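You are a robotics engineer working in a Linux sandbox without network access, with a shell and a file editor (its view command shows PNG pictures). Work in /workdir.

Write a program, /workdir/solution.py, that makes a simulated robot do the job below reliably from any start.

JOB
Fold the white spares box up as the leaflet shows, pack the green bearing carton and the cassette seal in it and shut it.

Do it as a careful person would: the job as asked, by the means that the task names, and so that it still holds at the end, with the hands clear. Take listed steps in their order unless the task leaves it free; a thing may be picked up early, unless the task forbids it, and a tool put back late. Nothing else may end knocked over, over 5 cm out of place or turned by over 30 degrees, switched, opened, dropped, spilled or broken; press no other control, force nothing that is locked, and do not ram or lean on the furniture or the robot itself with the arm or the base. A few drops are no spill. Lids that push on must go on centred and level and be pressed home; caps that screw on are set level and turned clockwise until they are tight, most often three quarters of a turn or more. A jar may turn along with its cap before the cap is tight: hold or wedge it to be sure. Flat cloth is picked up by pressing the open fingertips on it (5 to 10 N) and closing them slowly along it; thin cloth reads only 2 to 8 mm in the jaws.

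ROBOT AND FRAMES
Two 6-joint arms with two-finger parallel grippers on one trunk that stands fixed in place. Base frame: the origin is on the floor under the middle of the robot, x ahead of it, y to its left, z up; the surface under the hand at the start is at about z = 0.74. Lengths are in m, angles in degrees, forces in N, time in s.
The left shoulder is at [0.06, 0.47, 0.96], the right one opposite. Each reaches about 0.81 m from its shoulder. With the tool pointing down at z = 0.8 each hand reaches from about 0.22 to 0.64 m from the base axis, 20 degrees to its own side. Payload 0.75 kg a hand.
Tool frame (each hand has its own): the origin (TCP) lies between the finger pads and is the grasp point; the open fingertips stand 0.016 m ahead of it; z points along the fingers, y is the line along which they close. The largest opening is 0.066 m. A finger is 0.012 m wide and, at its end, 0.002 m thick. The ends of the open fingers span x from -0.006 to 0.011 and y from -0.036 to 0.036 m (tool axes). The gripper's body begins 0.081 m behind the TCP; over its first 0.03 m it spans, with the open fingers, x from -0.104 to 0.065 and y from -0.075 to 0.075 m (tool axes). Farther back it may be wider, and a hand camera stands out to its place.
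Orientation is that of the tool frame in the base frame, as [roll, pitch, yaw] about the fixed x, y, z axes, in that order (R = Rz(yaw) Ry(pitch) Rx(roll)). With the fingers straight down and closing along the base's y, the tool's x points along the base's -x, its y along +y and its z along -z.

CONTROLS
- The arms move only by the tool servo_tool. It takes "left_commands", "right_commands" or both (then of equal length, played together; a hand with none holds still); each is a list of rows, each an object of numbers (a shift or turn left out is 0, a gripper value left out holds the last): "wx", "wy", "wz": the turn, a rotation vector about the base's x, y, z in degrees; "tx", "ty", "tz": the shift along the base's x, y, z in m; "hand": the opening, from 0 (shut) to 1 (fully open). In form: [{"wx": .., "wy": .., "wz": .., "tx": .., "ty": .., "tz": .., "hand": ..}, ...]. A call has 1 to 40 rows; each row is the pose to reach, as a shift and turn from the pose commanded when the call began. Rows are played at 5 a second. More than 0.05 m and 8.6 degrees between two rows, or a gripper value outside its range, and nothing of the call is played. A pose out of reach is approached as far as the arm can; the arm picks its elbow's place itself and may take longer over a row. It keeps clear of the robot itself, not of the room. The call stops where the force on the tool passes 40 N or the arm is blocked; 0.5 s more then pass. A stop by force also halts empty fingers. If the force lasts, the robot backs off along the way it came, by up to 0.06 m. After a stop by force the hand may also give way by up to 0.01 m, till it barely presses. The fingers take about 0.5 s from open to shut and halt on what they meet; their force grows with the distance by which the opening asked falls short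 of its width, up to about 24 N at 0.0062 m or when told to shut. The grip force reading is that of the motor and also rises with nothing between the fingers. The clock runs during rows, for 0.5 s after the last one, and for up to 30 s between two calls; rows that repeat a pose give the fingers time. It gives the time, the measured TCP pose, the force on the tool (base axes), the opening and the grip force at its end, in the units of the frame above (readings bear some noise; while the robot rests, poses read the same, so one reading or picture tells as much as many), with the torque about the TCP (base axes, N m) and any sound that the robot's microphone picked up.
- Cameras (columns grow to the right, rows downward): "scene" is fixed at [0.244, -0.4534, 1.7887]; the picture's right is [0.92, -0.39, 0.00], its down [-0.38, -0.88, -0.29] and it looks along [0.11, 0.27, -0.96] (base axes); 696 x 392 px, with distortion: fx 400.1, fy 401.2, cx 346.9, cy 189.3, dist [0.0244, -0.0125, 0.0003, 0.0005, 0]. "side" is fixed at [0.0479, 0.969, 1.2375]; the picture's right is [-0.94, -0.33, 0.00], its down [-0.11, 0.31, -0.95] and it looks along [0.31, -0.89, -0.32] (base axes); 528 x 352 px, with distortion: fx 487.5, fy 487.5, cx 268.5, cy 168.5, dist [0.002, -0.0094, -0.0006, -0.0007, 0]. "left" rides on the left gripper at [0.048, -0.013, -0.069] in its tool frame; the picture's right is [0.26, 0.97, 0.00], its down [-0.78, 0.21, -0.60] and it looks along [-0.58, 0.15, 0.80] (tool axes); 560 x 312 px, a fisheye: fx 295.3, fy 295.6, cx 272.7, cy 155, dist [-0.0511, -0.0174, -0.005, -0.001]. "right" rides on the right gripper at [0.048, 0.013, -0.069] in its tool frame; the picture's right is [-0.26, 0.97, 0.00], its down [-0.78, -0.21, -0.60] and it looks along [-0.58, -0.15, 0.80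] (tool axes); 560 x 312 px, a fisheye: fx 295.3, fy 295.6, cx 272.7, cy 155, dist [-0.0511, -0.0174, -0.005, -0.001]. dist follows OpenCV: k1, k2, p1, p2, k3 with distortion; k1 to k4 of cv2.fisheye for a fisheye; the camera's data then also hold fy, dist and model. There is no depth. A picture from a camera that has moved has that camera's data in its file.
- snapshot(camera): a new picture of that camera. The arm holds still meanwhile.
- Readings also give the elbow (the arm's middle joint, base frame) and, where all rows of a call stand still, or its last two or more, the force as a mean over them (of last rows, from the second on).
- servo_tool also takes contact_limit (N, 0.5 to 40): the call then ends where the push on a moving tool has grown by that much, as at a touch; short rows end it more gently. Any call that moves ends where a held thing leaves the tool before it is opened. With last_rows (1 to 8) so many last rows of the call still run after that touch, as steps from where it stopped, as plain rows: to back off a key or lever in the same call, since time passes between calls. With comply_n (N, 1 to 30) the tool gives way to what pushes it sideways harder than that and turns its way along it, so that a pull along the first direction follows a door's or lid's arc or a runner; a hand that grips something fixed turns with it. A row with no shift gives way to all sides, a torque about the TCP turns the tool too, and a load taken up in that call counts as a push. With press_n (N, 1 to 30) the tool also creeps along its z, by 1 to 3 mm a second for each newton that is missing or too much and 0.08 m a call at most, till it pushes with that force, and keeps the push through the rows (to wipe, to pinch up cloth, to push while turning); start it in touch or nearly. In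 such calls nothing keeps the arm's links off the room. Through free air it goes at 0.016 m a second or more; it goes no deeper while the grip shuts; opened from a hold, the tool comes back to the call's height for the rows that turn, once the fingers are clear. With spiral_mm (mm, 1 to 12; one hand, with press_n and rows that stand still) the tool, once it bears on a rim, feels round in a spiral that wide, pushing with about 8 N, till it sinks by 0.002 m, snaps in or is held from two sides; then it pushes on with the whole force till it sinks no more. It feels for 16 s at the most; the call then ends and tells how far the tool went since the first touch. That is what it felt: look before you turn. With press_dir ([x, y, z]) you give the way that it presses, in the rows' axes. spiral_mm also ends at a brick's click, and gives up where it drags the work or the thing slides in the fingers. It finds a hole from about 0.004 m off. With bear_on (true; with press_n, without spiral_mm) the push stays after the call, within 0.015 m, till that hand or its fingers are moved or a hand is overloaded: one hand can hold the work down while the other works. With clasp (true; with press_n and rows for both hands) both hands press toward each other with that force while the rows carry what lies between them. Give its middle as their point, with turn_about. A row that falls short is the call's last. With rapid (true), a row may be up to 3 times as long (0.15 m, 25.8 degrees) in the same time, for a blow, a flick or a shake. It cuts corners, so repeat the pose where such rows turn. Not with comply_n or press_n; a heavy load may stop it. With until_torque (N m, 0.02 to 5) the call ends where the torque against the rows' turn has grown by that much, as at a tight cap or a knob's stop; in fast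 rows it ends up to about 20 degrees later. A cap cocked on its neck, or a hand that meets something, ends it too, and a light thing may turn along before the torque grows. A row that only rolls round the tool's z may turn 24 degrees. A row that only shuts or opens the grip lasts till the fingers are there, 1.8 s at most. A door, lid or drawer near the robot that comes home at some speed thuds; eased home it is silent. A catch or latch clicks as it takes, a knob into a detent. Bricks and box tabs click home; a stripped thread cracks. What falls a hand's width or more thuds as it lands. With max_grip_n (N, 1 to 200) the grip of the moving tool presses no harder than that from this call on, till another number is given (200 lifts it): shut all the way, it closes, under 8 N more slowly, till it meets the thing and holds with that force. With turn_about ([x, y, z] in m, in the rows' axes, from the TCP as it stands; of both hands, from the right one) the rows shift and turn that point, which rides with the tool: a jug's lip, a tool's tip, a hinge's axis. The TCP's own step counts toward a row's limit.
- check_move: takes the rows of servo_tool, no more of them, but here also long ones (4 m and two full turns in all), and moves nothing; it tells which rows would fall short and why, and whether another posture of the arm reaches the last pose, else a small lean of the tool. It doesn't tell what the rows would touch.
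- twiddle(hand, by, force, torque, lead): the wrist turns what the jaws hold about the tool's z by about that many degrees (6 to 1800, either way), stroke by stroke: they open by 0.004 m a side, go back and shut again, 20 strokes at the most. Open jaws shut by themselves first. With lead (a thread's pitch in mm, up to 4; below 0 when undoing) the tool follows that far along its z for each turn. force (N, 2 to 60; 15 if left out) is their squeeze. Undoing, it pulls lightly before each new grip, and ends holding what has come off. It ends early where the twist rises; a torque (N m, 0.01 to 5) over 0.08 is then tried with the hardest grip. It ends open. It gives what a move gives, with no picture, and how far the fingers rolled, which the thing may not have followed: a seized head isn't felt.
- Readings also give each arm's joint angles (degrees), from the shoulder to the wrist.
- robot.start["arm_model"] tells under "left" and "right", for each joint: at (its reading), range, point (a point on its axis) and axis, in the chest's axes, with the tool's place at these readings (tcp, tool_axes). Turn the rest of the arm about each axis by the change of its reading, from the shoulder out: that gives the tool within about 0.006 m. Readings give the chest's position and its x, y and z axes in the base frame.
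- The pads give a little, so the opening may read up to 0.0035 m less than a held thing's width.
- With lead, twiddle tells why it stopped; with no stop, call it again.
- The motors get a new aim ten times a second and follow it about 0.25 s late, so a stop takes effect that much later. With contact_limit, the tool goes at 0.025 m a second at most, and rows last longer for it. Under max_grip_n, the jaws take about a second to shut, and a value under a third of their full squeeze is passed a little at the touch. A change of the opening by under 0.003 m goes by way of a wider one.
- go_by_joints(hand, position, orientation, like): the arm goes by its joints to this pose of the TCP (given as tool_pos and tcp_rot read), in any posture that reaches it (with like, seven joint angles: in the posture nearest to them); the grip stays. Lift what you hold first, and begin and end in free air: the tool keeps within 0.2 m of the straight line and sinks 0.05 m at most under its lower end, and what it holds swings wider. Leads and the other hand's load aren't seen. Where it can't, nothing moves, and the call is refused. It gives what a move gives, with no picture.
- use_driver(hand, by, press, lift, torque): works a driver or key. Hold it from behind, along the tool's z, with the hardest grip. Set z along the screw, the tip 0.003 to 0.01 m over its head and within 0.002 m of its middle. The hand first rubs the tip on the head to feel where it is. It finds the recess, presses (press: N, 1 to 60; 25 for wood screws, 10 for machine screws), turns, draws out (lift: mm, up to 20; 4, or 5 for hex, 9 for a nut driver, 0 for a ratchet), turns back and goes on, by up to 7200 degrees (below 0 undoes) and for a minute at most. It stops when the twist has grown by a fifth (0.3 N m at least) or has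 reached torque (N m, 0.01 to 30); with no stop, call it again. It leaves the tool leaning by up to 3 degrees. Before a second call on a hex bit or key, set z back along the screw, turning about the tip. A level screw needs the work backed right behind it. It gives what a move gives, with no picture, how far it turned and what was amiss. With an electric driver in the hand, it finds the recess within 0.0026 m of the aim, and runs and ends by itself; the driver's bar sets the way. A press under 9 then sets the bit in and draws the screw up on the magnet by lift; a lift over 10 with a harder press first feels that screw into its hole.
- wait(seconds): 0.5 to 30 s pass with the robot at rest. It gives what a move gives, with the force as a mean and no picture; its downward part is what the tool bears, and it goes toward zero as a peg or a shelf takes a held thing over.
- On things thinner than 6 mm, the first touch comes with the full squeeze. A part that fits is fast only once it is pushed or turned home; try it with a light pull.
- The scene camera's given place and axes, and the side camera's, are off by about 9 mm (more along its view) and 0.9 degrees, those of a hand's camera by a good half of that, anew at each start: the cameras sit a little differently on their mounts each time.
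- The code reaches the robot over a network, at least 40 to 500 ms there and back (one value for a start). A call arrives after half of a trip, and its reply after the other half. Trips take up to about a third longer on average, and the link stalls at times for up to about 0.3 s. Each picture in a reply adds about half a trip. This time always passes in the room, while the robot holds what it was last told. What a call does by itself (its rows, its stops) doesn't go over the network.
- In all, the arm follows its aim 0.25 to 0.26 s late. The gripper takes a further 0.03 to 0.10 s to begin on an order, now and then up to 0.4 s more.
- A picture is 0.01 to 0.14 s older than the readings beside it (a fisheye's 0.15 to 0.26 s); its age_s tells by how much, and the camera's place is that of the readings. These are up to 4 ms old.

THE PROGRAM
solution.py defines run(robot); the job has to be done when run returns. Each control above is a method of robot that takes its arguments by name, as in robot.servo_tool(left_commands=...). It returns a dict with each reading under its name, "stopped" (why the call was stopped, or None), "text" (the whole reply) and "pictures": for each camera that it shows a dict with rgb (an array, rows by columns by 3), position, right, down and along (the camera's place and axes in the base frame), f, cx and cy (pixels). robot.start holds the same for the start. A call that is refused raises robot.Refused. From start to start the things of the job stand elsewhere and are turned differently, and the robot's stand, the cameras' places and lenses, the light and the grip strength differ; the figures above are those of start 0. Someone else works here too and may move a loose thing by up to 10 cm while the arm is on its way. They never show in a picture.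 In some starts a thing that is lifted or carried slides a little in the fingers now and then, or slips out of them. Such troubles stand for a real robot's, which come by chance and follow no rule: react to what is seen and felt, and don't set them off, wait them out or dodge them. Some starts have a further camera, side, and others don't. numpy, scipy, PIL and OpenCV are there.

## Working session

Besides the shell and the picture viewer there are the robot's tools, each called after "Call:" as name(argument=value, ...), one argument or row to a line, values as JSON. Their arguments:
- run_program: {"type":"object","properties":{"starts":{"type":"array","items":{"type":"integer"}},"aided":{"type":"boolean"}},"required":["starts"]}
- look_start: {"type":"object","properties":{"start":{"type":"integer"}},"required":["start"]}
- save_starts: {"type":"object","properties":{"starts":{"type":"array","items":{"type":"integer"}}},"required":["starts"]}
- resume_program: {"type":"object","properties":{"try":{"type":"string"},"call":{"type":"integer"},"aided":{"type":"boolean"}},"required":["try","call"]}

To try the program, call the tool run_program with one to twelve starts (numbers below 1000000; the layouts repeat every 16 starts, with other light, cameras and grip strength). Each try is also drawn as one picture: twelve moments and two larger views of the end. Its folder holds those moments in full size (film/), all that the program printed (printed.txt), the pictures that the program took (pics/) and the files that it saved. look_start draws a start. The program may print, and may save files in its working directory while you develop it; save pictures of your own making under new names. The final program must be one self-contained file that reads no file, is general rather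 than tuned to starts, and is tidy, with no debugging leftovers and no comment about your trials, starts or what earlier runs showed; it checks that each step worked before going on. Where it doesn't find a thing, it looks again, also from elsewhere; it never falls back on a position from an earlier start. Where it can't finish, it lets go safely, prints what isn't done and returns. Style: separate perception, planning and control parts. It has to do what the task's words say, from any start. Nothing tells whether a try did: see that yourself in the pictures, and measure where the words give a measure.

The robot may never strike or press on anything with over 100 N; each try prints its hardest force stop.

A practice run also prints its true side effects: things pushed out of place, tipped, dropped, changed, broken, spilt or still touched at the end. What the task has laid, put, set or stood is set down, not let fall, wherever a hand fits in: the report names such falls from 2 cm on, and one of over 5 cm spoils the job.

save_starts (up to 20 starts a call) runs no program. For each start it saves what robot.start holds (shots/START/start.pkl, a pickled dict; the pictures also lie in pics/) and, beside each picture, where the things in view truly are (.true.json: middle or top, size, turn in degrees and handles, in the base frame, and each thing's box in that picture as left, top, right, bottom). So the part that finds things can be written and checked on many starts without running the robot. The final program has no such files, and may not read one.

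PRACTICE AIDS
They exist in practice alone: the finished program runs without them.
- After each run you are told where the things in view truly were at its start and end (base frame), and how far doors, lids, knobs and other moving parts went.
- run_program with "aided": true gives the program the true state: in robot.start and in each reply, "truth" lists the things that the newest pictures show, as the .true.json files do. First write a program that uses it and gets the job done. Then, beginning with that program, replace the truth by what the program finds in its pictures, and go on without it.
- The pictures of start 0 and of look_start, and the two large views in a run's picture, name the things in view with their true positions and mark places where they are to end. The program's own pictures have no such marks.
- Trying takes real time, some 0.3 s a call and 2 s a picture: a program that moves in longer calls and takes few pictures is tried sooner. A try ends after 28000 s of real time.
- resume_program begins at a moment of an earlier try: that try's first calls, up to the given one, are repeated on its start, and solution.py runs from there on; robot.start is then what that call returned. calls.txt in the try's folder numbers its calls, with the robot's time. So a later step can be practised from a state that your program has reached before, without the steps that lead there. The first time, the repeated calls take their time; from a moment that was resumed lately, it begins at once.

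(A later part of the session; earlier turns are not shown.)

```bash
cd /workdir; sed -n 300,490p dev/e_plan.py; cat dev/d_control.py
```

```text
        spot = np.array([0.1165 if "far" in ear else -0.1165, 0.143 if "front" in ear else -0.143, 0])
        rest, away, options = self.tracker.angle(ear), self.away("right", self.hinge(ear)[0]), []
        states = [self.tracker.frames(**{ear: angle})[ear] for angle in (rest - 14, *np.linspace(rest, most, 11))]
        for tilt, swerve, yaw in product((0, 8, 16), (0, -50, 50), range(-120, 121, 30)):
            R = pointing(away + yaw, tilt, away + swerve)
            hull = finger_points(0.024) @ R.T
            ways = [Way(face @ spot + t - ((hull @ face[:, 2]).max() + CARD / 2) * face[:, 2], R, 0.0) for face, t in states]
            options.append((tilt / 3 + abs(yaw) / 100, ways, in_free_air(ways[i] for i in (0, 4, 7, 11))))
        ways = self.choose("right", options, others)
        return [ways[0].by(0.045 * EZ), *ways]

    def front_raise(self, others=()):
        """The left hand's lower finger goes under the front's lifted edge and swings the front wall up."""
        hinge, angles, options = self.hinge("front"), np.array([4, 15, 30, 45, 60, 75, 85, 95]), []
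        for along, toward, tilt, yaw in product((-20, -80), (-90, -75, -60, -45), (40, 44), (90, -90)):
            R = self.lean(toward + yaw, tilt, toward)
            ways = [Way(swung(self.at(along, 190, 0), hinge, angle) + across(R, EZ) * width / 2, R, width)
                    for angle, width in zip(angles, np.linspace(FULL_OPEN, 0.025, len(angles)))]
            ways.insert(0, ways[0].by(0.028 * self.axes()[:, 1]))
            options.append(((toward + 90) / 10 + (tilt - 40) / 4 + (along + 80) / 30, ways, in_free_air(ways[:2] + ways[-1:])))
        ways = self.choose("left", options, others)
        return [ways[0].by(0.02 * EZ), *ways]

    def roll(self, others=(), lever=39):
        """One left finger rolls the inner wall over and down, the other backs the front wall, and they close.

        A stage: the angles of front wall, rim and inner wall, the outer finger's gap, and the push in and down.
        """
        front, rim, inner = map(self.tracker.angle, ("front", "rim", "inner"))
        bent = np.linspace((87, rim + 6, inner + 10), (90, 30, 90), max(int((135 - rim - inner) / 16), 2))[:-1]
        stages = [(front - 8, rim, inner, None, 0, 0), (front + 3, rim + 2, inner + 2, None, 1, 0),
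                  (max(72, front + 4), rim + 5, inner + 5, None, 1.5, 2),
                  *[(*angles, None, max(4 * np.sin(sum(angles) * RAD), 0.5), 5) for angles in bent],
                  (90, 30, 90, 7, 0.5, 8), (90, 33, 102, 3, 1, 9), (90, 42, 110, -5, 3, 6), (90, 60, 110, -8, 3, 5),
                  (90, 80, 100, -10, 3, 5)]
        options = []
        for along, roll in product((-15, -30, -45), (0, 8, 16, 24)):
            ways = []
            for *angles, gap, inward, down in stages:
                face, t = panel_frames(dict(zip(("front", "rim", "inner"), angles)), t=EZ * CARD / 2)["inner"]
                if sum(angles) > 92:
                    tip = 1000 * (face @ [0, (158 + lever) / 1000, -CARD / 2] + t) + [0, 2 * max(np.sin(sum(angles) * RAD), 0), 0]
                else:
                    tip = 1000 * (face @ [0, 0.2055, -CARD / 2] + t) + [0, 2, lever - 47.5]
                tilt, width = 28, 60
                if gap is not None:
                    span = 103 + max(gap, 0) - tip[1]
                    tilt = np.clip(np.arctan2(tip[2] - 14, span) / RAD, 1, 28)
                    width = span / np.cos(tilt * RAD)
                R = self.lean(180, tilt, -90, roll)
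                ways.append(Way(self.at(along, *tip[1:]) + across(R, self.axes()[:, 1]) * width / 2000, R,
                                max(width + min(gap or 0, 0), 0) / 1000, self.axes() @ [0, -inward, -down]))
            options.append((abs(along + 45) / 5 + roll / 4, ways, in_free_air(ways[::-3] + ways[:1])))
        ways = self.choose("left", options, others)
        return [ways[0].by(0.04 * EZ), *ways]

    def lid_start(self):
        """A right fingertip presses against the flap's flat edge and takes the lid up by it."""
        inward, options = self.axes()[:, 1], []
        for yaw, roll in product((0, 180), (0, -8, 8)):
            ways = []
            for back, lid, tilt, force in ((0, 0, 12, 4), (1, 1, 12, 4), (3, 3, 16, 4), (5, 8, 22, 3.5), (7, 16, 30, 3), (8, 24, 36, 3)):
                face, t = self.tracker.frames(back=back, lid=lid, flap=lid / 8)["flap"]
                R = self.lean(yaw, tilt, 90, roll)
                ways.append(Way(face @ [0, -0.387, -CARD / 2] + t + FULL_OPEN / 2 * across(R, inward), R, FULL_OPEN, force * face[:, 1]))
            options.append((abs(roll) / 3, ways, in_free_air(ways[::5])))
        ways = self.choose("right", options)
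        outside = ways[0].by(-0.009 * inward, push=None)
        return [outside.by(0.02 * EZ), outside, *ways]

    def back_raise(self):
        """The right jaws take the raised flap and swing lid and back wall up."""
        inward, options = self.axes()[:, 1], []
        rest = [self.tracker.angle(name) for name in ("back", "lid", "flap")]
        course = [(8, 15, 2), (17, 15, 4), (27, 15, 5), *[(back, 15, 0) for back in (40, 53, 66, 79, 91)]]
        for yaw, roll, last in product((0, 180), (0, -8, 8), (42, 34, 26)):
            ways = []
            for back, lid, flap in [rest, *[stage for stage in course if sum(stage) > sum(rest)], (91, last, 0)]:
                face, t = self.tracker.frames(back=back, lid=lid, flap=flap)["flap"]
                tilt = min(90 - back - lid - flap, 43)
                R, width = self.lean(yaw, tilt, 90, roll), 0.05 * (90 - back - lid - flap - tilt) / 30
                ways.append(Way(face @ [0, -0.387, 0] + t + 0.028 * R[:, 2] + width / 2 * across(R, inward), R, min(width, FULL_OPEN)))
            options.append((abs(roll) / 3 + (42 - last) / 4, ways, in_free_air(ways[::-3] + ways[:1])))
        ways = self.choose("right", options)
        below = ways[0].by(-0.008 * EZ, width=FULL_OPEN)
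        return [below.by(-0.045 * (ways[0].R[:, 2] if sum(rest) > 35 else inward)), below, *ways, Way(pause=5), *ways[:-6:-1]]

    def lead(self, crease, grips, courses):
        """The right jaws grip a panel of the standing lid and lead it along one of the courses.

        A grip: cost, place on the blank, bearing. A course lists stages: the angles of back wall, lid and the panel,
        the pull along the lid, and a time to hold.
        """
        rest, options = [*(self.tracker.angle(name) for name in ("back", "lid", crease)), 0, 0], []
        for (cost, spot, bearing), flip, (extra, course) in product(grips, (1, -1), enumerate(courses)):
            along = rot_z(bearing) @ EX
            axes, stages, ways = np.c_[np.cross(flip * EZ, along), flip * EZ, along], np.array([rest, *course], float), []
            for first, last in zip(stages, stages[1:]):
                for back, lid, angle, pull, _ in np.linspace(first, last, 5)[len(ways) > 0:]:
                    frames = self.tracker.frames(**{"back": back, "lid": lid, crease: angle})
                    face, t = frames[crease]
                    ways.append(Way(face @ [*spot, 0] / 1000 + t, face @ axes, 0.0, -pull * frames["lid"][0][:, 1]))
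                ways[-1].pause = last[4]
            outside = ways[0].by(-0.055 * ways[0].R[:, 2], width=0.036)
            options.append((cost + extra, [outside, *ways], in_free_air([outside, *ways[::2]])))
        outside, grip, *ways = self.choose("right", options)
        return [outside, grip.by(width=0.036), grip.by(pause=0.5), *ways]

    def wing_fold(self, wing, most):
        s, rest = 1 if "far" in wing else -1, self.tracker.angle(wing)
        grips = [(abs(lean - 28) / 2, (s * (122 - lean / 5), -307), 90 + s * lean) for lean in (20, 28)]
        return self.lead(wing, grips, [[(back, lid, max(rest, 30), 1, 0), (back, lid, most, 2, 10), (back, lid, 90, 0, 0)]
                                       for back, lid in ((50, 25), (60, 28), (68, 35), (42, 18))])

    def flap_fold(self):
        grips = [(abs(x) / 30 + abs(lean) / 5, (x, -359), 90 + lean) for x in (0, -30, 30) for lean in (0, -15, 15)]
        return self.lead("flap", grips, [[(45, 25, 30, 1, 0), (back, 18, 98, 4, 5), (50, 22, 56, 2, 0), (91, 17, back + 4, 4, 6),
                                          (52, 25, 54, 0, 0)] for back in (40, 36, 32, 28, 24)])

    def packing(self, item, spots):
        """The left hand takes an item from above, carries it low, and sets it down level on one of the spots."""
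        frames, foot, options = self.tracker.frames(), np.array([*item.place[:2], item.FOOT]), []
        away = self.away("left", foot)
        bearings = away + (wrap(item.place[2] + np.arange(0, 360, 90) - away) if item.square else np.arange(-45, 46, 15))
        for tilt, bearing, (number, spot), swerve in product((8, 16, 23, 29, 35, 40), bearings[np.abs(bearings - away) < 91],
                                                             enumerate(spots), (0, 15, 30, 45)):
            ends = [(foot, bearing), (self.at(*spot, TOP), self.tracker["box"][5] - 90 + swerve)]
            ways = []
            for u in np.linspace(0, 1, 9):
                point, toward = (a + (b - a) * u for a, b in zip(*ends))
                R, beside = pointing(toward, tilt, toward), (np.abs(self.local(point)[:2]) - 100).max()
                lift = np.interp(beside, (65, 115), (0.066, 0.03))
                ways.append(standing_on(point + 0.003 * (EZ + R[:, 2] * [1, 1, 0]) + lift * EZ, R))
                if u in (0, 1):
                    ways.insert(len(ways) * int(u), ways[-1].by(-lift * EZ, width=FULL_OPEN))
            cost = tilt / 10 + abs(bearing - away) / 40 + number / 2 + swerve / 15
            options.append((cost, ways, [(ways[i], frames) for i in (-1, 0, 5, -2)]))
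        ways = self.choose("left", options)
        return [ways[0].by(0.045 * EZ), *ways]

    def straddle(self, first, second, yaw, roll):
        """The waypoint that puts the fingertips on two points of a plane across the lid's crease."""
        _, y, z = (second - first) @ self.axes() * np.sign((second - first) @ self.axes()[:, 1])
        return Way((first + second) / 2, self.lean(yaw, np.arctan2(z, y) / RAD, 90, roll), np.linalg.norm(second - first))

    def lid_swing(self, others=()):
        """The right hand swings the lid over and ends with one finger on it and the other behind the back wall."""
        back, lid, options = self.tracker.angle("back"), self.tracker.angle("lid"), []
        stages = [(back - 6, lid - 4, 0.066), *[(b, lid + (b - back) / 3, 0.066) for b in np.linspace(back, 90, 6)],
                  (90, max(54, lid), 0.06), (90, max(57, lid), 0.052)]
        for x, yaw, roll in product((0, -25, 25), (0, 180), (0, -10, 10)):
            ways = []
            for b, l, width in stages:
                tip = self.on_panel("lid", x, -190, back=b, lid=l) + 0.002 * EZ
                ways.append(self.straddle(tip - width * self.axes() @ unit([0, 1, 1.05]), tip, yaw, roll))
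                ways[-1].push = self.axes() @ [0, 1, -1] * np.interp(b, (min(back, 89), 90), (0, 1))
            options.append((abs(x) / 15 + abs(roll) / 4, ways, in_free_air(ways[::4])))
        ways = self.choose("right", options, others)
        return [ways[0].by(-0.02 * self.axes()[:, 1]), *ways]

    def front_stop(self, others):
        """A left finger stands before the front wall, so that the box cannot slide."""
        options, states = [], [self.tracker.frames(back=91, lid=lid) for lid in (50, 57)]
        for x, yaw, roll in product((0, -25, -50), (0, 180), (0, 12, 24)):
            way = self.straddle(self.at(x, 105, 42), self.at(x, 160, 18), yaw, roll)
            options.append((abs(x) / 15 + roll / 6, way, [(way, frames) for frames in states]))
        way = self.choose("left", options, others)
        return [way.by(self.axes() @ [0, 0.012, 0.02]), way]

    def tuck(self):
        """One left finger brings the lid down while the other bends the flap in behind the front wall."""
        rest, options = self.tracker.angle("flap"), []
        stages = [(self.tracker.angle("lid"), rest - 10), (67, rest + 5), (70, 78), (73, 100), (77, 101), (81, 96)]
        for x, yaw, roll in product((0, -20, -40), (0, 180), (0, 10, -10, 20, -20)):
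            ways = []
            for lid, flap in stages:
                upper, lower = (self.on_panel(name, x, y, back=90, lid=lid, flap=flap) for name, y in (("lid", -313), ("flap", -373)))
                upper[2] = max(upper[2] + 0.002, lower[2] + 0.015)
                ways.append(self.straddle(upper, lower, yaw, roll))
                ways[-1].push = self.axes() @ [0, -np.clip((flap - rest) / 14, 0, 3), -1]
            for lid, y, z in ((82, 103, 62), (84, 115, 52), (90, 115, 34)):
                ways.append(self.straddle(self.on_panel("lid", x, -313, back=90, lid=lid), self.at(x, y, z), yaw, roll))
                ways[-1].push = -2 * EZ
            options.append((abs(x) / 15 + abs(roll) / 4, ways, in_free_air(ways[::-2] + ways[:1])))
        ways = self.choose("left", options)
        return [ways[0].by(0.03 * EZ, width=FULL_OPEN, push=None), *ways]


# ======================================================================================
# Control: fingertip paths, with the joints' sag and friction made up for
# ======================================================================================

ROW_TIME = 0.2
SAG = np.array([0, 2.2, 1.8, 6.0, 2.5, 0])
FRICTION = np.array([0.15, 0.0, 0.25, 0.1, 0.2, 0.15])
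LOAD_FRICTION = np.array([0, 1.8, 1.1, 3.0, 2.0, 0])
STIFFNESS = np.array([43, 265, 227, 10, 37, 10])


class Way:
    """A waypoint: the point between the fingertips, the tool's axes, the opening and the force that
    the tips are to exert (None: as before), and the time to stay there."""

    def __init__(self, tip=None, R=None, width=None, push=None, pause=0.0):
        self.tip, self.R, self.width, self.push, self.pause = tip, R, width, push, pause

    def by(self, shift=0.0, **changed):
        return Way(**{**vars(self), "tip": self.tip + shift, **changed})


class Arm:
    """What one arm reads, what it is meant to do, and what it was told in order to do so."""

    def __init__(self, hand, start):
        self.hand = hand
        self.kin = Kinematics(start["arm_model"][hand], np.array(start["chest position"]))
        self.read(start)
        self.aim_width = self.width
        self.anchor()

    def read(self, reply):
        R = Rotation.from_euler("xyz", reply[self.hand + "_tcp_rot"], degrees=True).as_matrix()
        self.q = self.kin.inverse(np.array(reply[self.hand + "_tool_pos"]), R)
        self.width = reply[self.hand + "_width"]
        self.force = np.array(reply[self.hand + "_force"])

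    def anchor(self):
        """Take the measured posture as the aim."""
        self.aim, self.lag, self.push, self.adrift = self.q.copy(), np.zeros(6), np.zeros(3), True
        self.told = self.kin.forward(self.command_for(self.q, self.lag, self.push))[:2]

    def command_for(self, q, lag, push):
        levers = self.kin.levers(q)
        tcp, R, points, axes = self.kin.forward(q)
        bend = np.degrees(np.cross(axes, tcp + R[:, 2] * TIP_AHEAD - points) @ push / STIFFNESS)
        return q + bend - SAG * levers + lag * (FRICTION + LOAD_FRICTION * np.abs(levers))

    def learn(self, before):
        """After a move through free air, put what is left of the error down to the commanded pose."""
        error = self.q - self.aim
        if not self.adrift:
            stuck_short = (np.abs(self.q - before) < 0.1) & (error * self.lag > 0)
            error = np.where(stuck_short, 0, np.clip(0.8 * error, -0.6, 0.6))
        self.told, self.adrift = self.kin.forward(self.kin.inverse(*self.told) + error)[:2], False


class Motion:
    """Plays fingertip paths, given in the true frame that the tracker has worked out."""

    def __init__(self, robot, arms, tracker):
        self.robot, self.arms, self.tracker = robot, arms, tracker
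        self.reply, self.clicks = robot.start, 0

    def call(self, name, **arguments):
        self.reply = getattr(self.robot, name)(**arguments)
        self.clicks += self.reply["text"].count("click")
        if "left_tool_pos" in self.reply:
            for arm in self.arms.values():
                arm.read(self.reply)
        return self.reply

    def pose(self, hand):
        """Where the fingertips are."""
        return self.tracker.tip_pose(hand, self.arms[hand].q)

    def aim(self, hand):
        """Where the fingertips are meant to be."""
        return self.tracker.tip_pose(hand, self.arms[hand].aim)

    def rows_of(self, hand, ways, speed, spin, each=None):
        """Cut a path into steps of one row's time."""
        (tip, R), width, push, steps = self.aim(hand), self.arms[hand].aim_width, self.arms[hand].push, []
        for way in ways:
            shift = np.zeros(3) if way.tip is None else np.asarray(way.tip) - tip
            swing = np.zeros(3) if way.R is None else to_rotvec(way.R @ R.T)
            grow = 0 if way.width is None else way.width - width
            load = np.zeros(3) if way.push is None else np.asarray(way.push) - push
            seconds = each or max(np.linalg.norm(shift) / speed, np.linalg.norm(swing) / spin,
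                                  np.linalg.norm(load) / 15, 0.01)
            count = int(np.ceil(seconds / ROW_TIME))
            steps += [(tip + shift * u, from_rotvec(swing * u) @ R, width + grow * u, push + load * u)
                      for u in np.arange(1, count + 1) / count]
            steps += steps[-1:] * round(way.pause / ROW_TIME)
            tip, R, width, push = steps[-1]
        return steps

    def move(self, speed=0.12, spin=28, free=(), **paths):
        """Play the hands' paths together. Hands named in `free` end in free air, so their error is learnt."""
        self.play({hand: self.rows_of(hand, ways, speed, spin) for hand, ways in paths.items()}, free)

    def together(self, seconds, **paths):
        """Play paths of equally many waypoints in step with each other."""
        self.play({hand: self.rows_of(hand, ways, None, None, seconds / len(ways)) for hand, ways in paths.items()})

    def play(self, steps, free=()):
        count = max(map(len, steps.values()))
        plans, before = {}, {hand: self.arms[hand].q.copy() for hand in steps}
        for hand, rows in steps.items():
            arm, plans[hand] = self.arms[hand], []
            lag, last = arm.lag, arm.q if hand in free else arm.aim
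            for tip, R, width, push in rows + rows[-1:] * (count - len(rows)):
                q = self.tracker.joints_for(hand, tip, R)
                if arm.kin.margin(q) < -4:
                    raise Setback(f"the {hand} hand cannot reach {np.round(tip, 3)}")
                lag, last = np.clip(lag + (q - last) / 0.12, -1, 1), q
                plans[hand].append((q, lag, width, push, arm.kin.forward(arm.command_for(q, lag, push))[:2]))
        self.send(plans)
        for hand in free:
            self.arms[hand].learn(before[hand])

    def send(self, plans):
        """Send the planned rows, 40 a call, halving any step that is too long for one row."""
        hands, rows = list(plans), []
        last = {hand: self.arms[hand].told for hand in hands}
        for entries in zip(*plans.values()):
            entries = dict(zip(hands, entries))
            gaps = {h: (e[4][0] - last[h][0], to_rotvec(e[4][1] @ last[h][1].T)) for h, e in entries.items()}
            parts = int(max(max(np.linalg.norm(d) / 0.049, np.linalg.norm(w) / 8.4) for d, w in gaps.values())) + 1
            rows += [{h: (*entries[h][:4], (last[h][0] + d * u, from_rotvec(w * u) @ last[h][1]))
                      for h, (d, w) in gaps.items()} for u in np.arange(1, parts + 1) / parts]
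            last = {hand: entries[hand][4] for hand in hands}
        for first in range(0, len(rows), 40):
            batch, commands = rows[first:first + 40], {}
            for hand in hands:
                p0, R0 = self.arms[hand].told
                commands[hand + "_commands"] = [
                    dict(zip(("tx", "ty", "tz", "wx", "wy", "wz", "hand"),
                             map(float, (*(p - p0), *to_rotvec(R @ R0.T), np.clip(width / FULL_OPEN, 0, 1)))))
                    for _, _, width, _, (p, R) in (row[hand] for row in batch)]
            reply = self.call("servo_tool", **commands)
            for hand in hands:
                arm = self.arms[hand]
                arm.aim, arm.lag, arm.aim_width, arm.push, arm.told = batch[-1][hand]
            if reply["stopped"] or "out of reach" in reply["text"]:
                for arm in self.arms.values():
                    arm.anchor()
                raise Setback(reply["stopped"] or "a pose is out of reach")

    def settle(self, tolerance=0.0012, tries=4, **targets):
        """Correct hands in free air until their fingertips are at the target points."""
        for _ in range(tries):
            off = [hand for hand, tip in targets.items() if np.linalg.norm(self.pose(hand)[0] - tip) > tolerance]
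            if not off:
                return
            self.move(free=off, **{hand: [Way(targets[hand])] for hand in off})

    def go(self, speed=0.15, tolerance=None, **paths):
        """Move through free air, and settle at the end if a tolerance is given."""
        self.move(speed=speed, spin=35, free=list(paths), **paths)
        if tolerance:
            self.settle(tolerance, **{hand: self.aim(hand)[0] for hand in paths})
```

```bash
cd /workdir; cat dev/dbg.py dev/b_box.py
```

```text
# ---- development aids
import pickle, time, glob, os, traceback
np.set_printoptions(precision=4,suppress=True,linewidth=170)
TRUE={'front wall':'front','wall top':'rim','inner wall':'inner','back wall':'back','lid':'lid','lid flap':'flap','left side':'far','right side':'near','left front ear':'far front ear','right front ear':'near front ear','left back ear':'far back ear','right back ear':'near back ear','left lid wing':'far wing','right lid wing':'near wing'}
def things(o):
    t=o.get('truth',[]); return t['things'] if isinstance(t,dict) else t
def true_angles(o): return {TRUE[t['name'][17:]]:t['now'] for t in things(o) if t['name'][17:] in TRUE}
def true_box(o):
    for t in things(o):
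        if t['name']=='white spares box': return np.array([*t['centre'],wrap(t['yaw']-180),t['tilt']])
def short(n): return ''.join(w[0] for w in n.split()) if ' ' in n else n
def overlay(tr,cams,scale=2):
    out=[];k=0; ag=tr.agree
    for cam in cams:
        im=cv2.resize(cam.rgb[...,::-1].copy(),None,fx=scale,fy=scale,interpolation=cv2.INTER_CUBIC)
        idx,px,mark=cam.marks
        for u,a,m in zip(px,ag[k:k+len(idx)],mark): cv2.circle(im,tuple(((u+.5)*scale-.5).round().astype(int)),1,[(0,255,0),(255,255,0),(255,0,0),(0,255,255)][m] if a else (0,0,255),-1)
        k+=len(idx); out.append(im)
    return out
class Logged:
    def __init__(s,robot,n=0): s.r=robot; s.start=robot.start; s.Refused=robot.Refused; s.n=n; s.pics={}
    def __getattr__(s,name):
        def f(**k):
            o=getattr(s.r,name)(**k); s.n+=1
            if name=='snapshot': s.pics[k['camera']]=o
            if o.get('stopped') or any(w in o['text'] for w in('sound','reach','heard','click')): print('   !',s.n,(o.get('stopped') or '')[:80],[l[:90] for l in o['text'].split('\n') if not l.startswith(('left_','right_','chest','time','stop')) and 'joints allow' not in l])
            return o
        return f
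CUR=[]; SHOWN={}; VERB=[1]; KEEP=[1]
def N(): return CUR[0].motion.robot.n
_est=Tracker.estimate
def _est2(s,cams,doubts):
    if not CUR: return _est(s,cams,doubts)
    o=CUR[0].motion.robot.pics.get('scene',{}); A=true_angles(o); b=true_box(o)
    if KEEP[0]:
        light=[{k:v for k,v in vars(c).items() if k not in('tints','warm','plain','light','marks')}|{'hid':np.packbits(np.isnan(c.light))} for c in cams]
        pickle.dump((s,light,doubts,A,b),open(f'es_{N():03d}.pkl','wb'))
    t=time.time(); e=_est(s,cams,doubts)
    sh=[]
    for c in cams:
        er,H,w=s.measure_box(c,0.003,F_PANEL>=0); m=c.marks[2]!=GROOVE; sh.append(f'{c.name[0]}{((np.abs(er)<2)&(w>0))[m].mean() if m.any() else 0:.2f}/{m.sum()}')
    out=f'{N():4d}  est {" ".join(sh)} box {(s.x[PLACE]*[1e3,1e3,1]).round(1)}'
    if b is not None: out+=f' err {((s.x[PLACE]-b[[0,1,3]])*[1e3,1e3,1]).round(1)}'
    for k in CREASES:
        if k in doubts or abs(s.angle(k)-A.get(k,s.angle(k)))>5: out+=f' {short(k)}={s.angle(k):.0f}~{s.spread(k)[0]:.1f}'+(f'({share(e,k):.2f})' if k in doubts else '')+(f'T{A[k]:.0f}' if k in A else '')
    print(out+f' {time.time()-t:.1f}s'); return e
Tracker.estimate=_est2
_fb=Tracker.fit_box
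def save(c,tag):
    rb=c.motion.robot; rep=c.motion.reply; c.motion.robot=c.motion.reply=None
    c.saved_at=rep.get('time_s',0); pickle.dump((c,rb.n),open(f'ck_{tag}.pkl','wb')); c.motion.robot,c.motion.reply=rb,rep
class _U(pickle.Unpickler):
    def find_class(s,m,n): return globals()[n] if n in globals() and not m.startswith(('numpy','scipy','builtins')) else super().find_class(m,n)
def _dumps_ok():
    import sys,types
    m=Tracker.__module__
    if m not in sys.modules or not hasattr(sys.modules[m],'Tracker'):
        mod=types.ModuleType('solx'); mod.__dict__.update(globals()); sys.modules['solx']=mod
        for v in list(globals().values()):
            if isinstance(v,type) and v.__module__==m: v.__module__='solx'
def begin(robot,ck=None):
    _dumps_ok(); CUR.clear()
    if ck:
        c,n=_U(open(ck,'rb')).load()
        c.motion.robot=Logged(robot,n); c.motion.reply=robot.start
    else: c=Job(Logged(robot))
    CUR.append(c); return c
def where(c,tag='',hands=HANDS):
    s=f'{N():4d}    {tag}'
    for h in hands:
        p=c.plan.local(c.motion.pose(h)[0]); a=c.plan.local(c.motion.aim(h)[0]); s+=f' | {h[0]} {p.round().astype(int)} e{(p-a).round(1)} F{c.arms[h].force.round().astype(int)} w{c.arms[h].width*1e3:.0f}'
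    A=true_angles(c.motion.reply); b=true_box(c.motion.reply)
    if A: s+=' '+' '.join(f'{short(k)}={v:.0f}' for k,v in sorted(A.items()) if abs(v-SHOWN.get(k,0))>1.6)+(f' [{b[0]*1e3:.0f} {b[1]*1e3:.0f} {b[2]*1e3:.0f} {b[3]:.0f} {b[4]:.0f}]' if b is not None else '')
    SHOWN.update({k:v for k,v in A.items() if abs(v-SHOWN.get(k,0))>1.6}); print(s)
_call=Motion.call; _move=Motion.move; INFREE=[0]
def _move2(s,speed=0.12,spin=28,free=(),**paths):
    if free or not CUR or not VERB[0]: return _move(s,speed,spin,free,**paths)
    if len(paths)==1 and VERB[0]>1:
        (h,ways),=paths.items()
        for k in range(0,len(ways),VERB[0]-1): _move(s,speed,spin,free,**{h:ways[k:k+VERB[0]-1]}); where(CUR[0],f'w{k}',[h])
        return
    _move(s,speed,spin,free,**paths); where(CUR[0],'mv',list(paths))
Motion.move=_move2
def why(s,hand,q,width,other,frames,touching):
    balls,(middles,turns,halves)=s.balls(hand,q,width),s.blocks; G={'joints':(Kinematics.margin(q)/1000,0)}
    def put(k,a): G[k]=(a.min(),int(a.argmin()))
    put('other',(np.linalg.norm(balls[:,None,:3]-other[:,:3],axis=2)-balls[:,3:]-other[:,3]).min(1)-.012)
    o=np.linalg.norm(np.maximum(np.abs(np.einsum("bki,kij->bkj",balls[:,None,:3]-middles,turns))-halves,0),axis=2)-balls[:,3:]+s.leeway
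    for k in range(o.shape[1]): put(f'block{k}',o[:,k])
    if touching: balls=balls.copy(); balls[FINGER_BALLS,3]=-1
    put('table',balls[:,2]-balls[:,3]-TABLE_Z)
    for name,(R,t) in frames.items():
        sp=(balls[:,:3]-t)@R; b=np.maximum((sp@PANELS[name].normals.T-PANELS[name].limits).max(1),0); put(name,np.hypot(b,sp[:,2])-balls[:,3]-CARD/2)
    return ' '.join(f'{k}:{v[0]*1e3:.0f}(b{v[1]})' for k,v in sorted(G.items(),key=lambda e:e[1])[:2])
_choose=Planner.choose
def _choose2(s,hand,options,others=(),touching=True):
    t=time.time(); who=traceback.extract_stack()[-2].name
    try: r=_choose(s,hand,options,others,touching)
    except Setback:
        print('        choose',who,hand,'failed',round(s.least_room))
        other=s.other_balls(hand,others)
        res=sorted(((min(rs:=[s.room(hand,s.joints(hand,w),w.width,other,f,touching) for w,f in p]),i,rs,p) for i,(_,_,p) in enumerate(options)),key=lambda e:-e[0])
        for _,i,rs,p in res[:2]:
            j=int(np.argmin(rs)); print('          option',i,np.round(rs),'worst q',s.joints(hand,p[j][0]).round(),'tip',s.local(p[j][0].tip).round(),why(s,hand,s.joints(hand,p[j][0]),p[j][0].width,other,p[j][1],touching))
        raise
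    way=r if isinstance(r,Way) else r[0]; R=s.axes().T@way.R
    d=f'{who} {hand} room {s.least_room:.0f} tilt {np.degrees(np.arccos(np.clip(-R[2,2],-1,1))):.0f} to {bearing_of(R[:,2]):.0f} br {bearing_of(-R[:,0]):.0f}'
    if d!=SHOWN.get(who) and (s.least_room<VERB[0]*6 or VERB[0]>1):
        other=s.other_balls(hand,others); p=[o[2] for o in options if o[1] is r][0]; w,f=min(p,key=lambda e:s.room(hand,s.joints(hand,e[0]),e[0].width,other,e[1],touching))
        print(f'        {d} tip {s.local(way.tip).round()} {why(s,hand,s.joints(hand,w),w.width,other,f,touching)} ({time.time()-t:.1f}s)')
    SHOWN[who]=d; return r
Planner.choose=_choose2
_find=Item.find
def _find2(s,cam,limits,within=np.inf):
    r=_find(s,cam,limits,within)
    if CUR:
        T=[t for t in things(CUR[0].motion.robot.pics.get(cam.name,{})) if s.name in t['name']]
        if cam.name!='scene' or not r or SHOWN.get(s.name) is None or np.abs(SHOWN[s.name]-s.place)[:2].max()>.004:
            print(f'{N():4d}    {s.name} by {cam.name}: {r} q{s.quality:.2f}',s.place,'true',(T[0]['centre'],T[0].get('yaw')) if T else '')
        SHOWN[s.name]=s.place
    return r
Item.find=_find2
_co=Job.carry_out
def _co2(s,step):
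    k=[x.name for x in s.steps()].index(step.name)
    if 'time_s' not in s.motion.reply: s.motion.call('wait',seconds=0.5)
    save(s,str(k)); TRIED[0]=0
    print(f'== {k} {step.name}: call {N()} t={s.motion.reply.get("time_s",0):.2f}'); _co(s,step)
    if k>=STOP[0]: raise GiveUp('asked to stop')
Job.carry_out=_co2; STOP=[99]
_att=Job.attempt; TRIED=[0]; TRIES=[99]
def _att2(s,action,doubts):
    _att(s,action,doubts); TRIED[0]+=bool(doubts)
    if TRIED[0]>=TRIES[0]: raise GiveUp('tries used')
Job.attempt=_att2
_print=print
def print(*a):
    if os.getcwd().endswith('/tmp') and 'workdir' in os.getcwd() or not CUR: return _print(*a)
    with open('log.txt','a') as f: _print(*a,file=f)
    if str(a[0]).startswith(('END','Stopped','GIVEUP','The box','setback')): _print(*(str(x)[:110] for x in a))
def which(robot,runs):
    t=robot.start.get('time_s',0); best=[]
    for run in runs.split():
        for d in glob.glob(f'/workdir/runs/{run}*'):
            for l in open(d+'/log.txt' if os.path.exists(d+'/log.txt') else d+'/printed.txt'):
                if l.startswith('== '): k=int(l.split()[1]); best.append((abs(float(l.split('t=')[-1])-t),f'{d}/ck_{k}.pkl',k))
    return min(best)[1:]
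def auto(ck=None,stop=99,verb=1,steps=99,tries=99):
    def run(robot):
        STOP[0]=stop; VERB[0]=verb; TRIES[0]=tries
        path,k=which(robot,ck) if isinstance(ck,str) else ck(robot) if ck else (None,0); c=begin(robot,path); print('from',path)
        if not ck: c.run()
        else:
            try:
                for step in c.steps()[k:k+steps]: c.carry_out(step)
            except GiveUp as e: print('GIVEUP',e)
        save(c,'end'); print('END call',N(),'t',c.motion.reply.get('time_s'),{short(k):round(c.tracker.angle(k)) for k in CREASES})
    return run
# ======================================================================================
# The box: panels and creases. Box frame: origin in the middle of the floor panel, x to the far
# side wall, y to the double front wall, z up from the middle of the card.
# ======================================================================================

CARD = 0.0027


class Panel:
    """A convex piece of the blank (mm), hinged to its parent along the first side of its outline."""

    def __init__(self, parent, pivot, axis, outline):
        self.parent = parent
        self.pivot = np.array([*pivot, 0.0]) / 1000
        self.axis = np.array([*axis, 0.0])
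        self.outline = np.c_[np.array(outline) / 1000, np.zeros(len(outline))]
        self.sides = np.roll(self.outline, -1, 0) - self.outline
        normals = unit(np.cross(self.sides, EZ))
        self.normals = normals * np.sign(((self.outline - self.outline.mean(0)) * normals).sum(1))[:, None]
        self.limits = (self.normals * self.outline).sum(1)


def make_panels():
    def band(parent, y0, y1, half0, half1, sense):
        return Panel(parent, (0, y0), (sense, 0), [(-half0, y0), (half0, y0), (half1, y1), (-half1, y1)])

    panels = {"floor": band(None, -101.5, 101.5, 96.5, 96.5, 1),
              "front": band("floor", 101.5, 152, 97, 97, 1),
              "rim": band("front", 152, 158, 94, 94, 1),
              "inner": band("rim", 158, 205.5, 94, 91.5, 1),
              "back": band("floor", -101.5, -152, 96.5, 96.5, -1),
              "lid": band("back", -152, -344, 92, 92, -1),
              "flap": band("lid", -344, -387, 86, 76, -1)}
    for s, side in ((1, "far"), (-1, "near")):
        def mirrored(points):
            return [(s * x, y) for x, y in points]
        panels[side] = Panel("floor", (s * 96.5, 0), (0, -s),
                             mirrored([(96.5, -98), (96.5, 98), (146.5, 98), (146.5, -98)]))
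        for e, end in ((1, "front"), (-1, "back")):
            ear = [(99.5, 98), (144.5, 98), (144.5, 135), (135, 157), (99.5, 157)]
            panels[f"{side} {end} ear"] = Panel(side, (0, e * 98), (e, 0), mirrored([(x, e * y) for x, y in ear]))
        wing = [(92, -338), (92, -160), (103, -163), (114, -171), (125, -186), (134, -206), (134, -323)]
        panels[f"{side} wing"] = Panel("lid", (s * 92, 0), (0, -s), mirrored(wing))
    return panels


PANELS = make_panels()
CREASES = [name for name in PANELS if name != "floor"]


def panel_frames(angles, R=np.eye(3), t=np.zeros(3)):
    """For each panel the rotation and shift that take it from the flat blank to its folded place."""
    frames = {"floor": (R, t)}
    for name in CREASES:
        panel = PANELS[name]
        R0, t0 = frames[panel.parent]
        fold = turn(panel.axis, angles.get(name, 0.0))
        frames[name] = (R0 @ fold, t0 + R0 @ (panel.pivot - fold @ panel.pivot))
    return frames


def first_hit(frames, origin, directions):
    """Distance along each ray to the nearest panel (inf where there is none), and that panel's number."""
    nearest, which = np.full(len(directions), np.inf), np.full(len(directions), -1)
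    for number, (name, (R, t)) in enumerate(frames.items()):
        o, d = (origin - t) @ R, directions @ R
        reach = -o[2] / np.where(np.abs(d[:, 2]) < 1e-9, 1e-9, d[:, 2])
        spot = o + d * reach[:, None]
        hit = (reach > 0) & (reach < nearest) & (spot @ PANELS[name].normals.T <= PANELS[name].limits).all(1)
        nearest[hit], which[hit] = reach[hit], number
    return nearest, which


def make_features():
    """Points on the blank's edges, creases and slots: panel, its parent, cut or not, place, direction, normal."""
    rows = []

    def add(name, kind, start, side, normal):
        length = np.linalg.norm(side)
        for u in np.arange(0.004, length - 0.002, 0.005):
            rows.append((name, kind, start + side * u / length, side / length, normal))

    for name in CREASES:
        panel = PANELS[name]
        for i, (start, side, normal) in enumerate(zip(panel.outline, panel.sides, panel.normals)):
            carries_child = i == 2 and name in ("front", "rim", "back") or name == "lid" or (
                name in ("far", "near") and i != 2)
            if i == 0 or not carries_child:
                add(name, "crease" if i == 0 else "cut", start, side, normal)
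    for s in (-1, 1):
        add("floor", "slot", np.array([s * 0.035, 0.094, 0]), EX * s * 0.036, EY)
    names, kinds, points, tangents, normals = map(np.array, zip(*rows))
    tabs = (names == "inner") & (normals[:, 1] > 0.9) & (np.abs(np.abs(points[:, 0]) - 0.053) < 0.017)
    points[tabs, 1] += 0.0025
    own, parents = (np.array([list(PANELS).index(name) for name in column])
                    for column in (names, [PANELS[name].parent or name for name in names]))
    return own, parents, kinds == "cut", points, tangents, normals


F_PANEL, F_PARENT, F_CUT, F_POINT, F_TANGENT, F_NORMAL = make_features()


def carried_by(crease):
    """Names of the panels that turn with a crease."""
    names = [crease]
    for name in CREASES:
        if PANELS[name].parent in names:
            names.append(name)
    return names


F_MOVED_BY = {name: np.isin(np.array(list(PANELS))[F_PANEL], carried_by(name)) for name in CREASES}
```

```bash
cd /workdir; sed -e 's/  */ /g' runs/052_start11/log.txt | cut -c1-190 | awk '/== 3/{f=1} f' | head -70; ls runs/052_start11 runs/052_start11/film
```

```text
== 3 raise the near side: call 135 t=386.80
 138 est s0.98/227 r0.91/77 box [ 431.9 -238.8 -17.2] err [-4.1 2.2 0.8] 0.1s
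 142 mv | r [-97 -41 33] e[ 0.7 -0.7 -0.5] F[ 6 4 -2] w2 near=90 [434 -242 741 -18 0]
 143 mv | r [-98 -41 33] e[-0.3 -0.8 -1.2] F[ 5 3 -5] w30 near=85 [434 -242 741 -18 0]
 146 est s0.91/296 box [ 430.5 -239.5 -17.7] err [-3.5 2.5 0.3] near=84~0.7(0.98)T85 0.1s
== 4 fold in the far back ear: call 147 t=429.40
 150 est s0.96/206 r0.80/106 box [ 430.6 -239.3 -17.6] err [-3.4 2.7 0.4] 0.1s
 152 mv | r [-98 -21 18] e[-0.6 -1.2 -1.6] F[-3 -3 2] w2 [434 -241 742 -18 0]
 153 mv | r [-108 -55 18] e[-1.3 0.2 -1.6] F[ 5 6 -3] w2 near=86 [413 -242 741 -2 0]
 154 mv | r [-98 -20 18] e[-0.1 -0.2 -1.5] F[ 5 4 -4] w30 near=85 [413 -242 741 -1 0]
 157 est s0.92/299 box [ 409.5 -240. -1.1] err [-3.5 2. -0.1] 0.1s
 160 est s0.92/258 l0.68/60 box [ 409.6 -240.1 -1.1] err [-3.4 1.9 -0.1] 0.1s
 162 mv | l [ 3 182 8] e[0.5 0.1 2.8] F[ 0 -1 21] w0 [414 -243 742 -2 0]
 165 est s0.92/243 r0.51/65 box [ 409.9 -240.9 -1.2] err [-4.1 2.1 0.8] 0.1s
 168 mv | r [ 58 -124 23] e[ 1.1 -1.8 0.3] F[-8 -2 2] w0 far=78 fbe=89 [409 -242 741 -3 0]
 172 est s0.92/309 box [ 403.3 -236.2 -2.3] err [-3.7 1.8 0.7] fbe=87~1.9(0.85)T88 0.1s
 174 est s0.94/309 r0.87/152 box [ 403.2 -236.2 -2.3] err [-3.8 1.8 0.7] fbe=86~1.3(0.88)T88 0.1s
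 177 est s0.94/309 r0.98/165 box [ 403. -236.6 -2.3] err [-4. 1.4 0.7] fbe=87~1.1(0.92)T88 0.2s
== 5 fold in the near back ear: call 178 t=514.90
 181 est s0.92/268 l0.69/62 box [ 403. -236.3 -2.3] err [-4. 1.7 0.7] 0.1s
 184 mv | l [ 2 181 8] e[-0.9 -0.9 2.7] F[ 4 -6 20] w0 [406 -237 741 -3 0]
 187 est s0.96/245 r0.80/132 box [ 402.4 -235.4 -2.2] err [-3.6 1.6 0.8] 0.1s
 ! 189 stopped in row 19 (left hand): the force on the tool passed its limit at 40 N (t []
setback: stopped in row 19 (left hand): the force on the tool passed its limit at 40 N (the readings are from after the stop); the commanded pose is now the measured one
 190 mv | l [ 6 184 9] e[-0.1 -0.2 0. ] F[-1 1 0] w16 near=97 nbe=3 [448 -236 742 7 0]
 194 est s0.93/331 box [ 454. -226.6 6.9] err [-4. 2.4 -0.1] nbe=2~1.9(0.85)T3 0.4s
 196 est s0.94/331 r1.00/105 box [ 454.1 -226.2 6.9] err [-3.9 2.8 -0.1] nbe=3~1.2(0.92)T3 0.2s
 200 est s0.96/276 r0.90/42 box [ 454. -226.4 7. ] err [-4. 2.6 -0. ] 0.1s
 202 mv | r [-98 -20 18] e[-0.9 -0.2 -2.2] F[-2 0 2] w2 near=86 [457 -229 742 7 0]
 203 mv | r [-145 -17 18] e[-0.4 -0.5 -2. ] F[ 6 4 -5] w2 [413 -243 742 0 0]
 204 mv | r [-99 -21 18] e[-1.6 -0.9 -2.1] F[ 2 1 -6] w30 near=85 [413 -243 742 0 0]
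 207 est s0.95/308 box [ 409.3 -240.8 0.1] err [-3.7 2.2 0.1] 0.1s
 210 est s0.96/268 l0.63/54 box [ 409.4 -240.8 0.1] err [-3.6 2.2 0.1] 0.1s
 213 mv | l [ 2 180 8] e[-0.1 -1.5 2.8] F[ 3 -5 19] w0 [413 -242 742 0 0]
 216 est s0.97/247 r0.84/143 box [ 408.5 -239.8 0.1] err [-4.5 2.2 0.1] 0.2s
 ! 218 stopped in row 18 (left hand): the force on the tool passed its limit at 40 N (t []
setback: stopped in row 18 (left hand): the force on the tool passed its limit at 40 N (the readings are from after the stop); the commanded pose is now the measured one
 219 mv | l [ 9 187 8] e[ 0.7 -0.1 0.2] F[-2 3 1] w17 near=99 nbe=11 [449 -231 741 9 0]
 223 est s0.95/332 box [ 447.6 -228.3 10. ] err [-4.4 2.7 -0. ] nbe=9~1.9(0.85)T10 0.3s
 225 est s0.95/332 r1.00/109 box [ 447.7 -227.7 9.9] err [-4.3 3.3 -0.1] nbe=10~1.1(0.92)T10 0.1s
 229 est s0.93/260 r0.77/107 box [ 447.9 -227.8 10. ] err [-4.1 3.2 -0. ] 0.2s
 233 mv | r [-98 -19 20] e[-0.1 0.6 0.2] F[-5 -3 3] w2 near=86 [452 -231 742 10 0]
 234 mv | r [-137 -8 20] e[2.2 0.6 0.5] F[ 6 4 -5] w2 [415 -241 742 0 0]
 235 mv | r [-97 -19 20] e[0.4 0.7 0.4] F[ 5 3 -4] w30 [415 -241 742 0 0]
 238 est s0.95/308 box [ 411.2 -238.4 0.7] err [-3.8 2.6 0.7] 0.1s
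 241 est s0.95/268 l0.58/52 box [ 411.4 -238.6 0.7] err [-3.6 2.4 0.7] 0.1s
 244 mv | l [ 1 181 7] e[-0.8 -1. 2.4] F[ 2 -3 20] w0 [414 -240 742 0 0]
 247 est s0.98/248 r0.83/150 box [ 410.2 -236.7 0.8] err [-3.8 3.3 0.8] 0.2s
 ! 249 stopped in row 19 (left hand): the force on the tool passed its limit at 40 N (t []
setback: stopped in row 19 (left hand): the force on the tool passed its limit at 40 N (the readings are from after the stop); the commanded pose is now the measured one
 250 mv | l [ 9 186 9] e[-0. -0.4 0. ] F[ 2 -2 0] w16 near=95 [454 -230 742 10 0]
 254 est s0.95/336 box [ 451.6 -226.7 10.4] err [-3.4 3.3 0.4] nbe=10~1.9(0.85)T11 0.4s
 256 est s0.95/336 r1.00/110 box [ 451.7 -226.1 10.4] err [-3.3 3.9 0.4] nbe=12~1.2(0.92)T11 0.1s
 260 est s0.96/264 r0.93/107 box [ 451.8 -226.2 10.4] err [-3.2 3.8 0.4] 0.2s
 264 mv | r [-99 -21 20] e[-1.5 -0.8 0.1] F[-5 -4 3] w2 near=87 [454 -230 742 10 0]
 265 mv | r [-143 -8 20] e[ 0.3 -0.2 -0.1] F[ 6 4 -4] w2 [413 -242 741 0 0]
 266 mv | r [-97 -20 20] e[0.1 0. 0. ] F[ 6 4 -4] w30 near=85 [413 -242 741 0 0]
 269 est s0.96/309 box [ 410.1 -238.4 0.5] err [-2.9 3.6 0.5] 0.1s
 272 est s0.97/268 l0.55/51 box [ 410. -238.2 0.6] err [-3. 3.8 0.6] 0.1s
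 275 mv | l [ 2 180 8] e[-0.4 -1.1 2.7] F[ 2 -1 21] w0 [413 -242 741 0 0]
 278 est s0.98/249 r0.85/144 box [ 409.7 -238.4 0.5] err [-3.3 3.6 0.5] 0.2s
 281 mv | r [ -57 -120 23] e[-0.9 0.9 -2.4] F[ 6 3 -4] w0 near=98 nbe=15 [444 -232 742 8 0]
 285 est s0.95/324 box [ 439.8 -225.8 8.5] err [-3.2 4.2 0.5] nbe=11~1.8(0.85)T12 0.7s
 287 est s0.95/324 r0.99/109 box [ 439.8 -225.4 8.5] err [-3.2 4.6 0.5] nbe=12~1.2(0.92)T12 0.2s
 291 est s0.96/276 r0.87/46 box [ 439.8 -225.5 8.5] err [-3.2 4.5 0.5] 0.2s
 293 mv | r [-100 -21 18] e[-2.5 -1.4 -2.3] F[-5 -4 3] w2 near=87 nbe=12 [441 -230 741 8 0]
 294 mv | r [-133 -17 18] e[-2.1 -1.7 -2.1] F[ 5 5 -4] w2 [411 -244 742 0 0]
 295 mv | r [-100 -22 18] e[-2.6 -1.7 -2.3] F[ 4 4 -5] w30 near=85 [411 -244 742 0 0]
 298 est s0.95/307 box [ 407.7 -240.2 0.3] err [-3.3 3.8 0.3] 0.1s
 301 est s0.95/268 l0.57/51 box [ 407.8 -240. 0.3] err [-3.2 4. 0.3] 0.1s
runs/052_start11:
calls.txt
ck_0.pkl
ck_1.pkl
ck_2.pkl
ck_3.pkl
ck_4.pkl
ck_5.pkl
ck_end.pkl
es_017.pkl
es_021.pkl
es_027.pkl
es_034.pkl
es_037.pkl
es_042.pkl
es_054.pkl
es_056.pkl
es_060.pkl
es_069.pkl
es_081.pkl
es_083.pkl
es_087.pkl
es_092.pkl
es_099.pkl
es_102.pkl
es_108.pkl
es_120.pkl
es_122.pkl
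es_126.pkl
es_134.pkl
es_138.pkl
es_146.pkl
es_150.pkl
es_157.pkl
es_160.pkl
es_165.pkl
es_172.pkl
es_174.pkl
es_177.pkl
es_181.pkl
es_187.pkl
es_194.pkl
es_196.pkl
es_200.pkl
es_207.pkl
es_210.pkl
es_216.pkl
es_223.pkl
es_225.pkl
es_229.pkl
es_238.pkl
es_241.pkl
es_247.pkl
es_254.pkl
es_256.pkl
es_260.pkl
es_269.pkl
es_272.pkl
es_278.pkl
es_285.pkl
es_287.pkl
es_291.pkl
es_298.pkl
es_301.pkl
es_308.pkl
es_315.pkl
es_317.pkl
film
film.png
log.txt
pics
printed.txt
solution.py

runs/052_start11/film:
00_0s.png
01_67s.png
02_140s.png
03_239s.png
04_385s.png
05_459s.png
06_569s.png
07_661s.png
08_739s.png
09_781s.png
10_820s.png
11_867s.png
```

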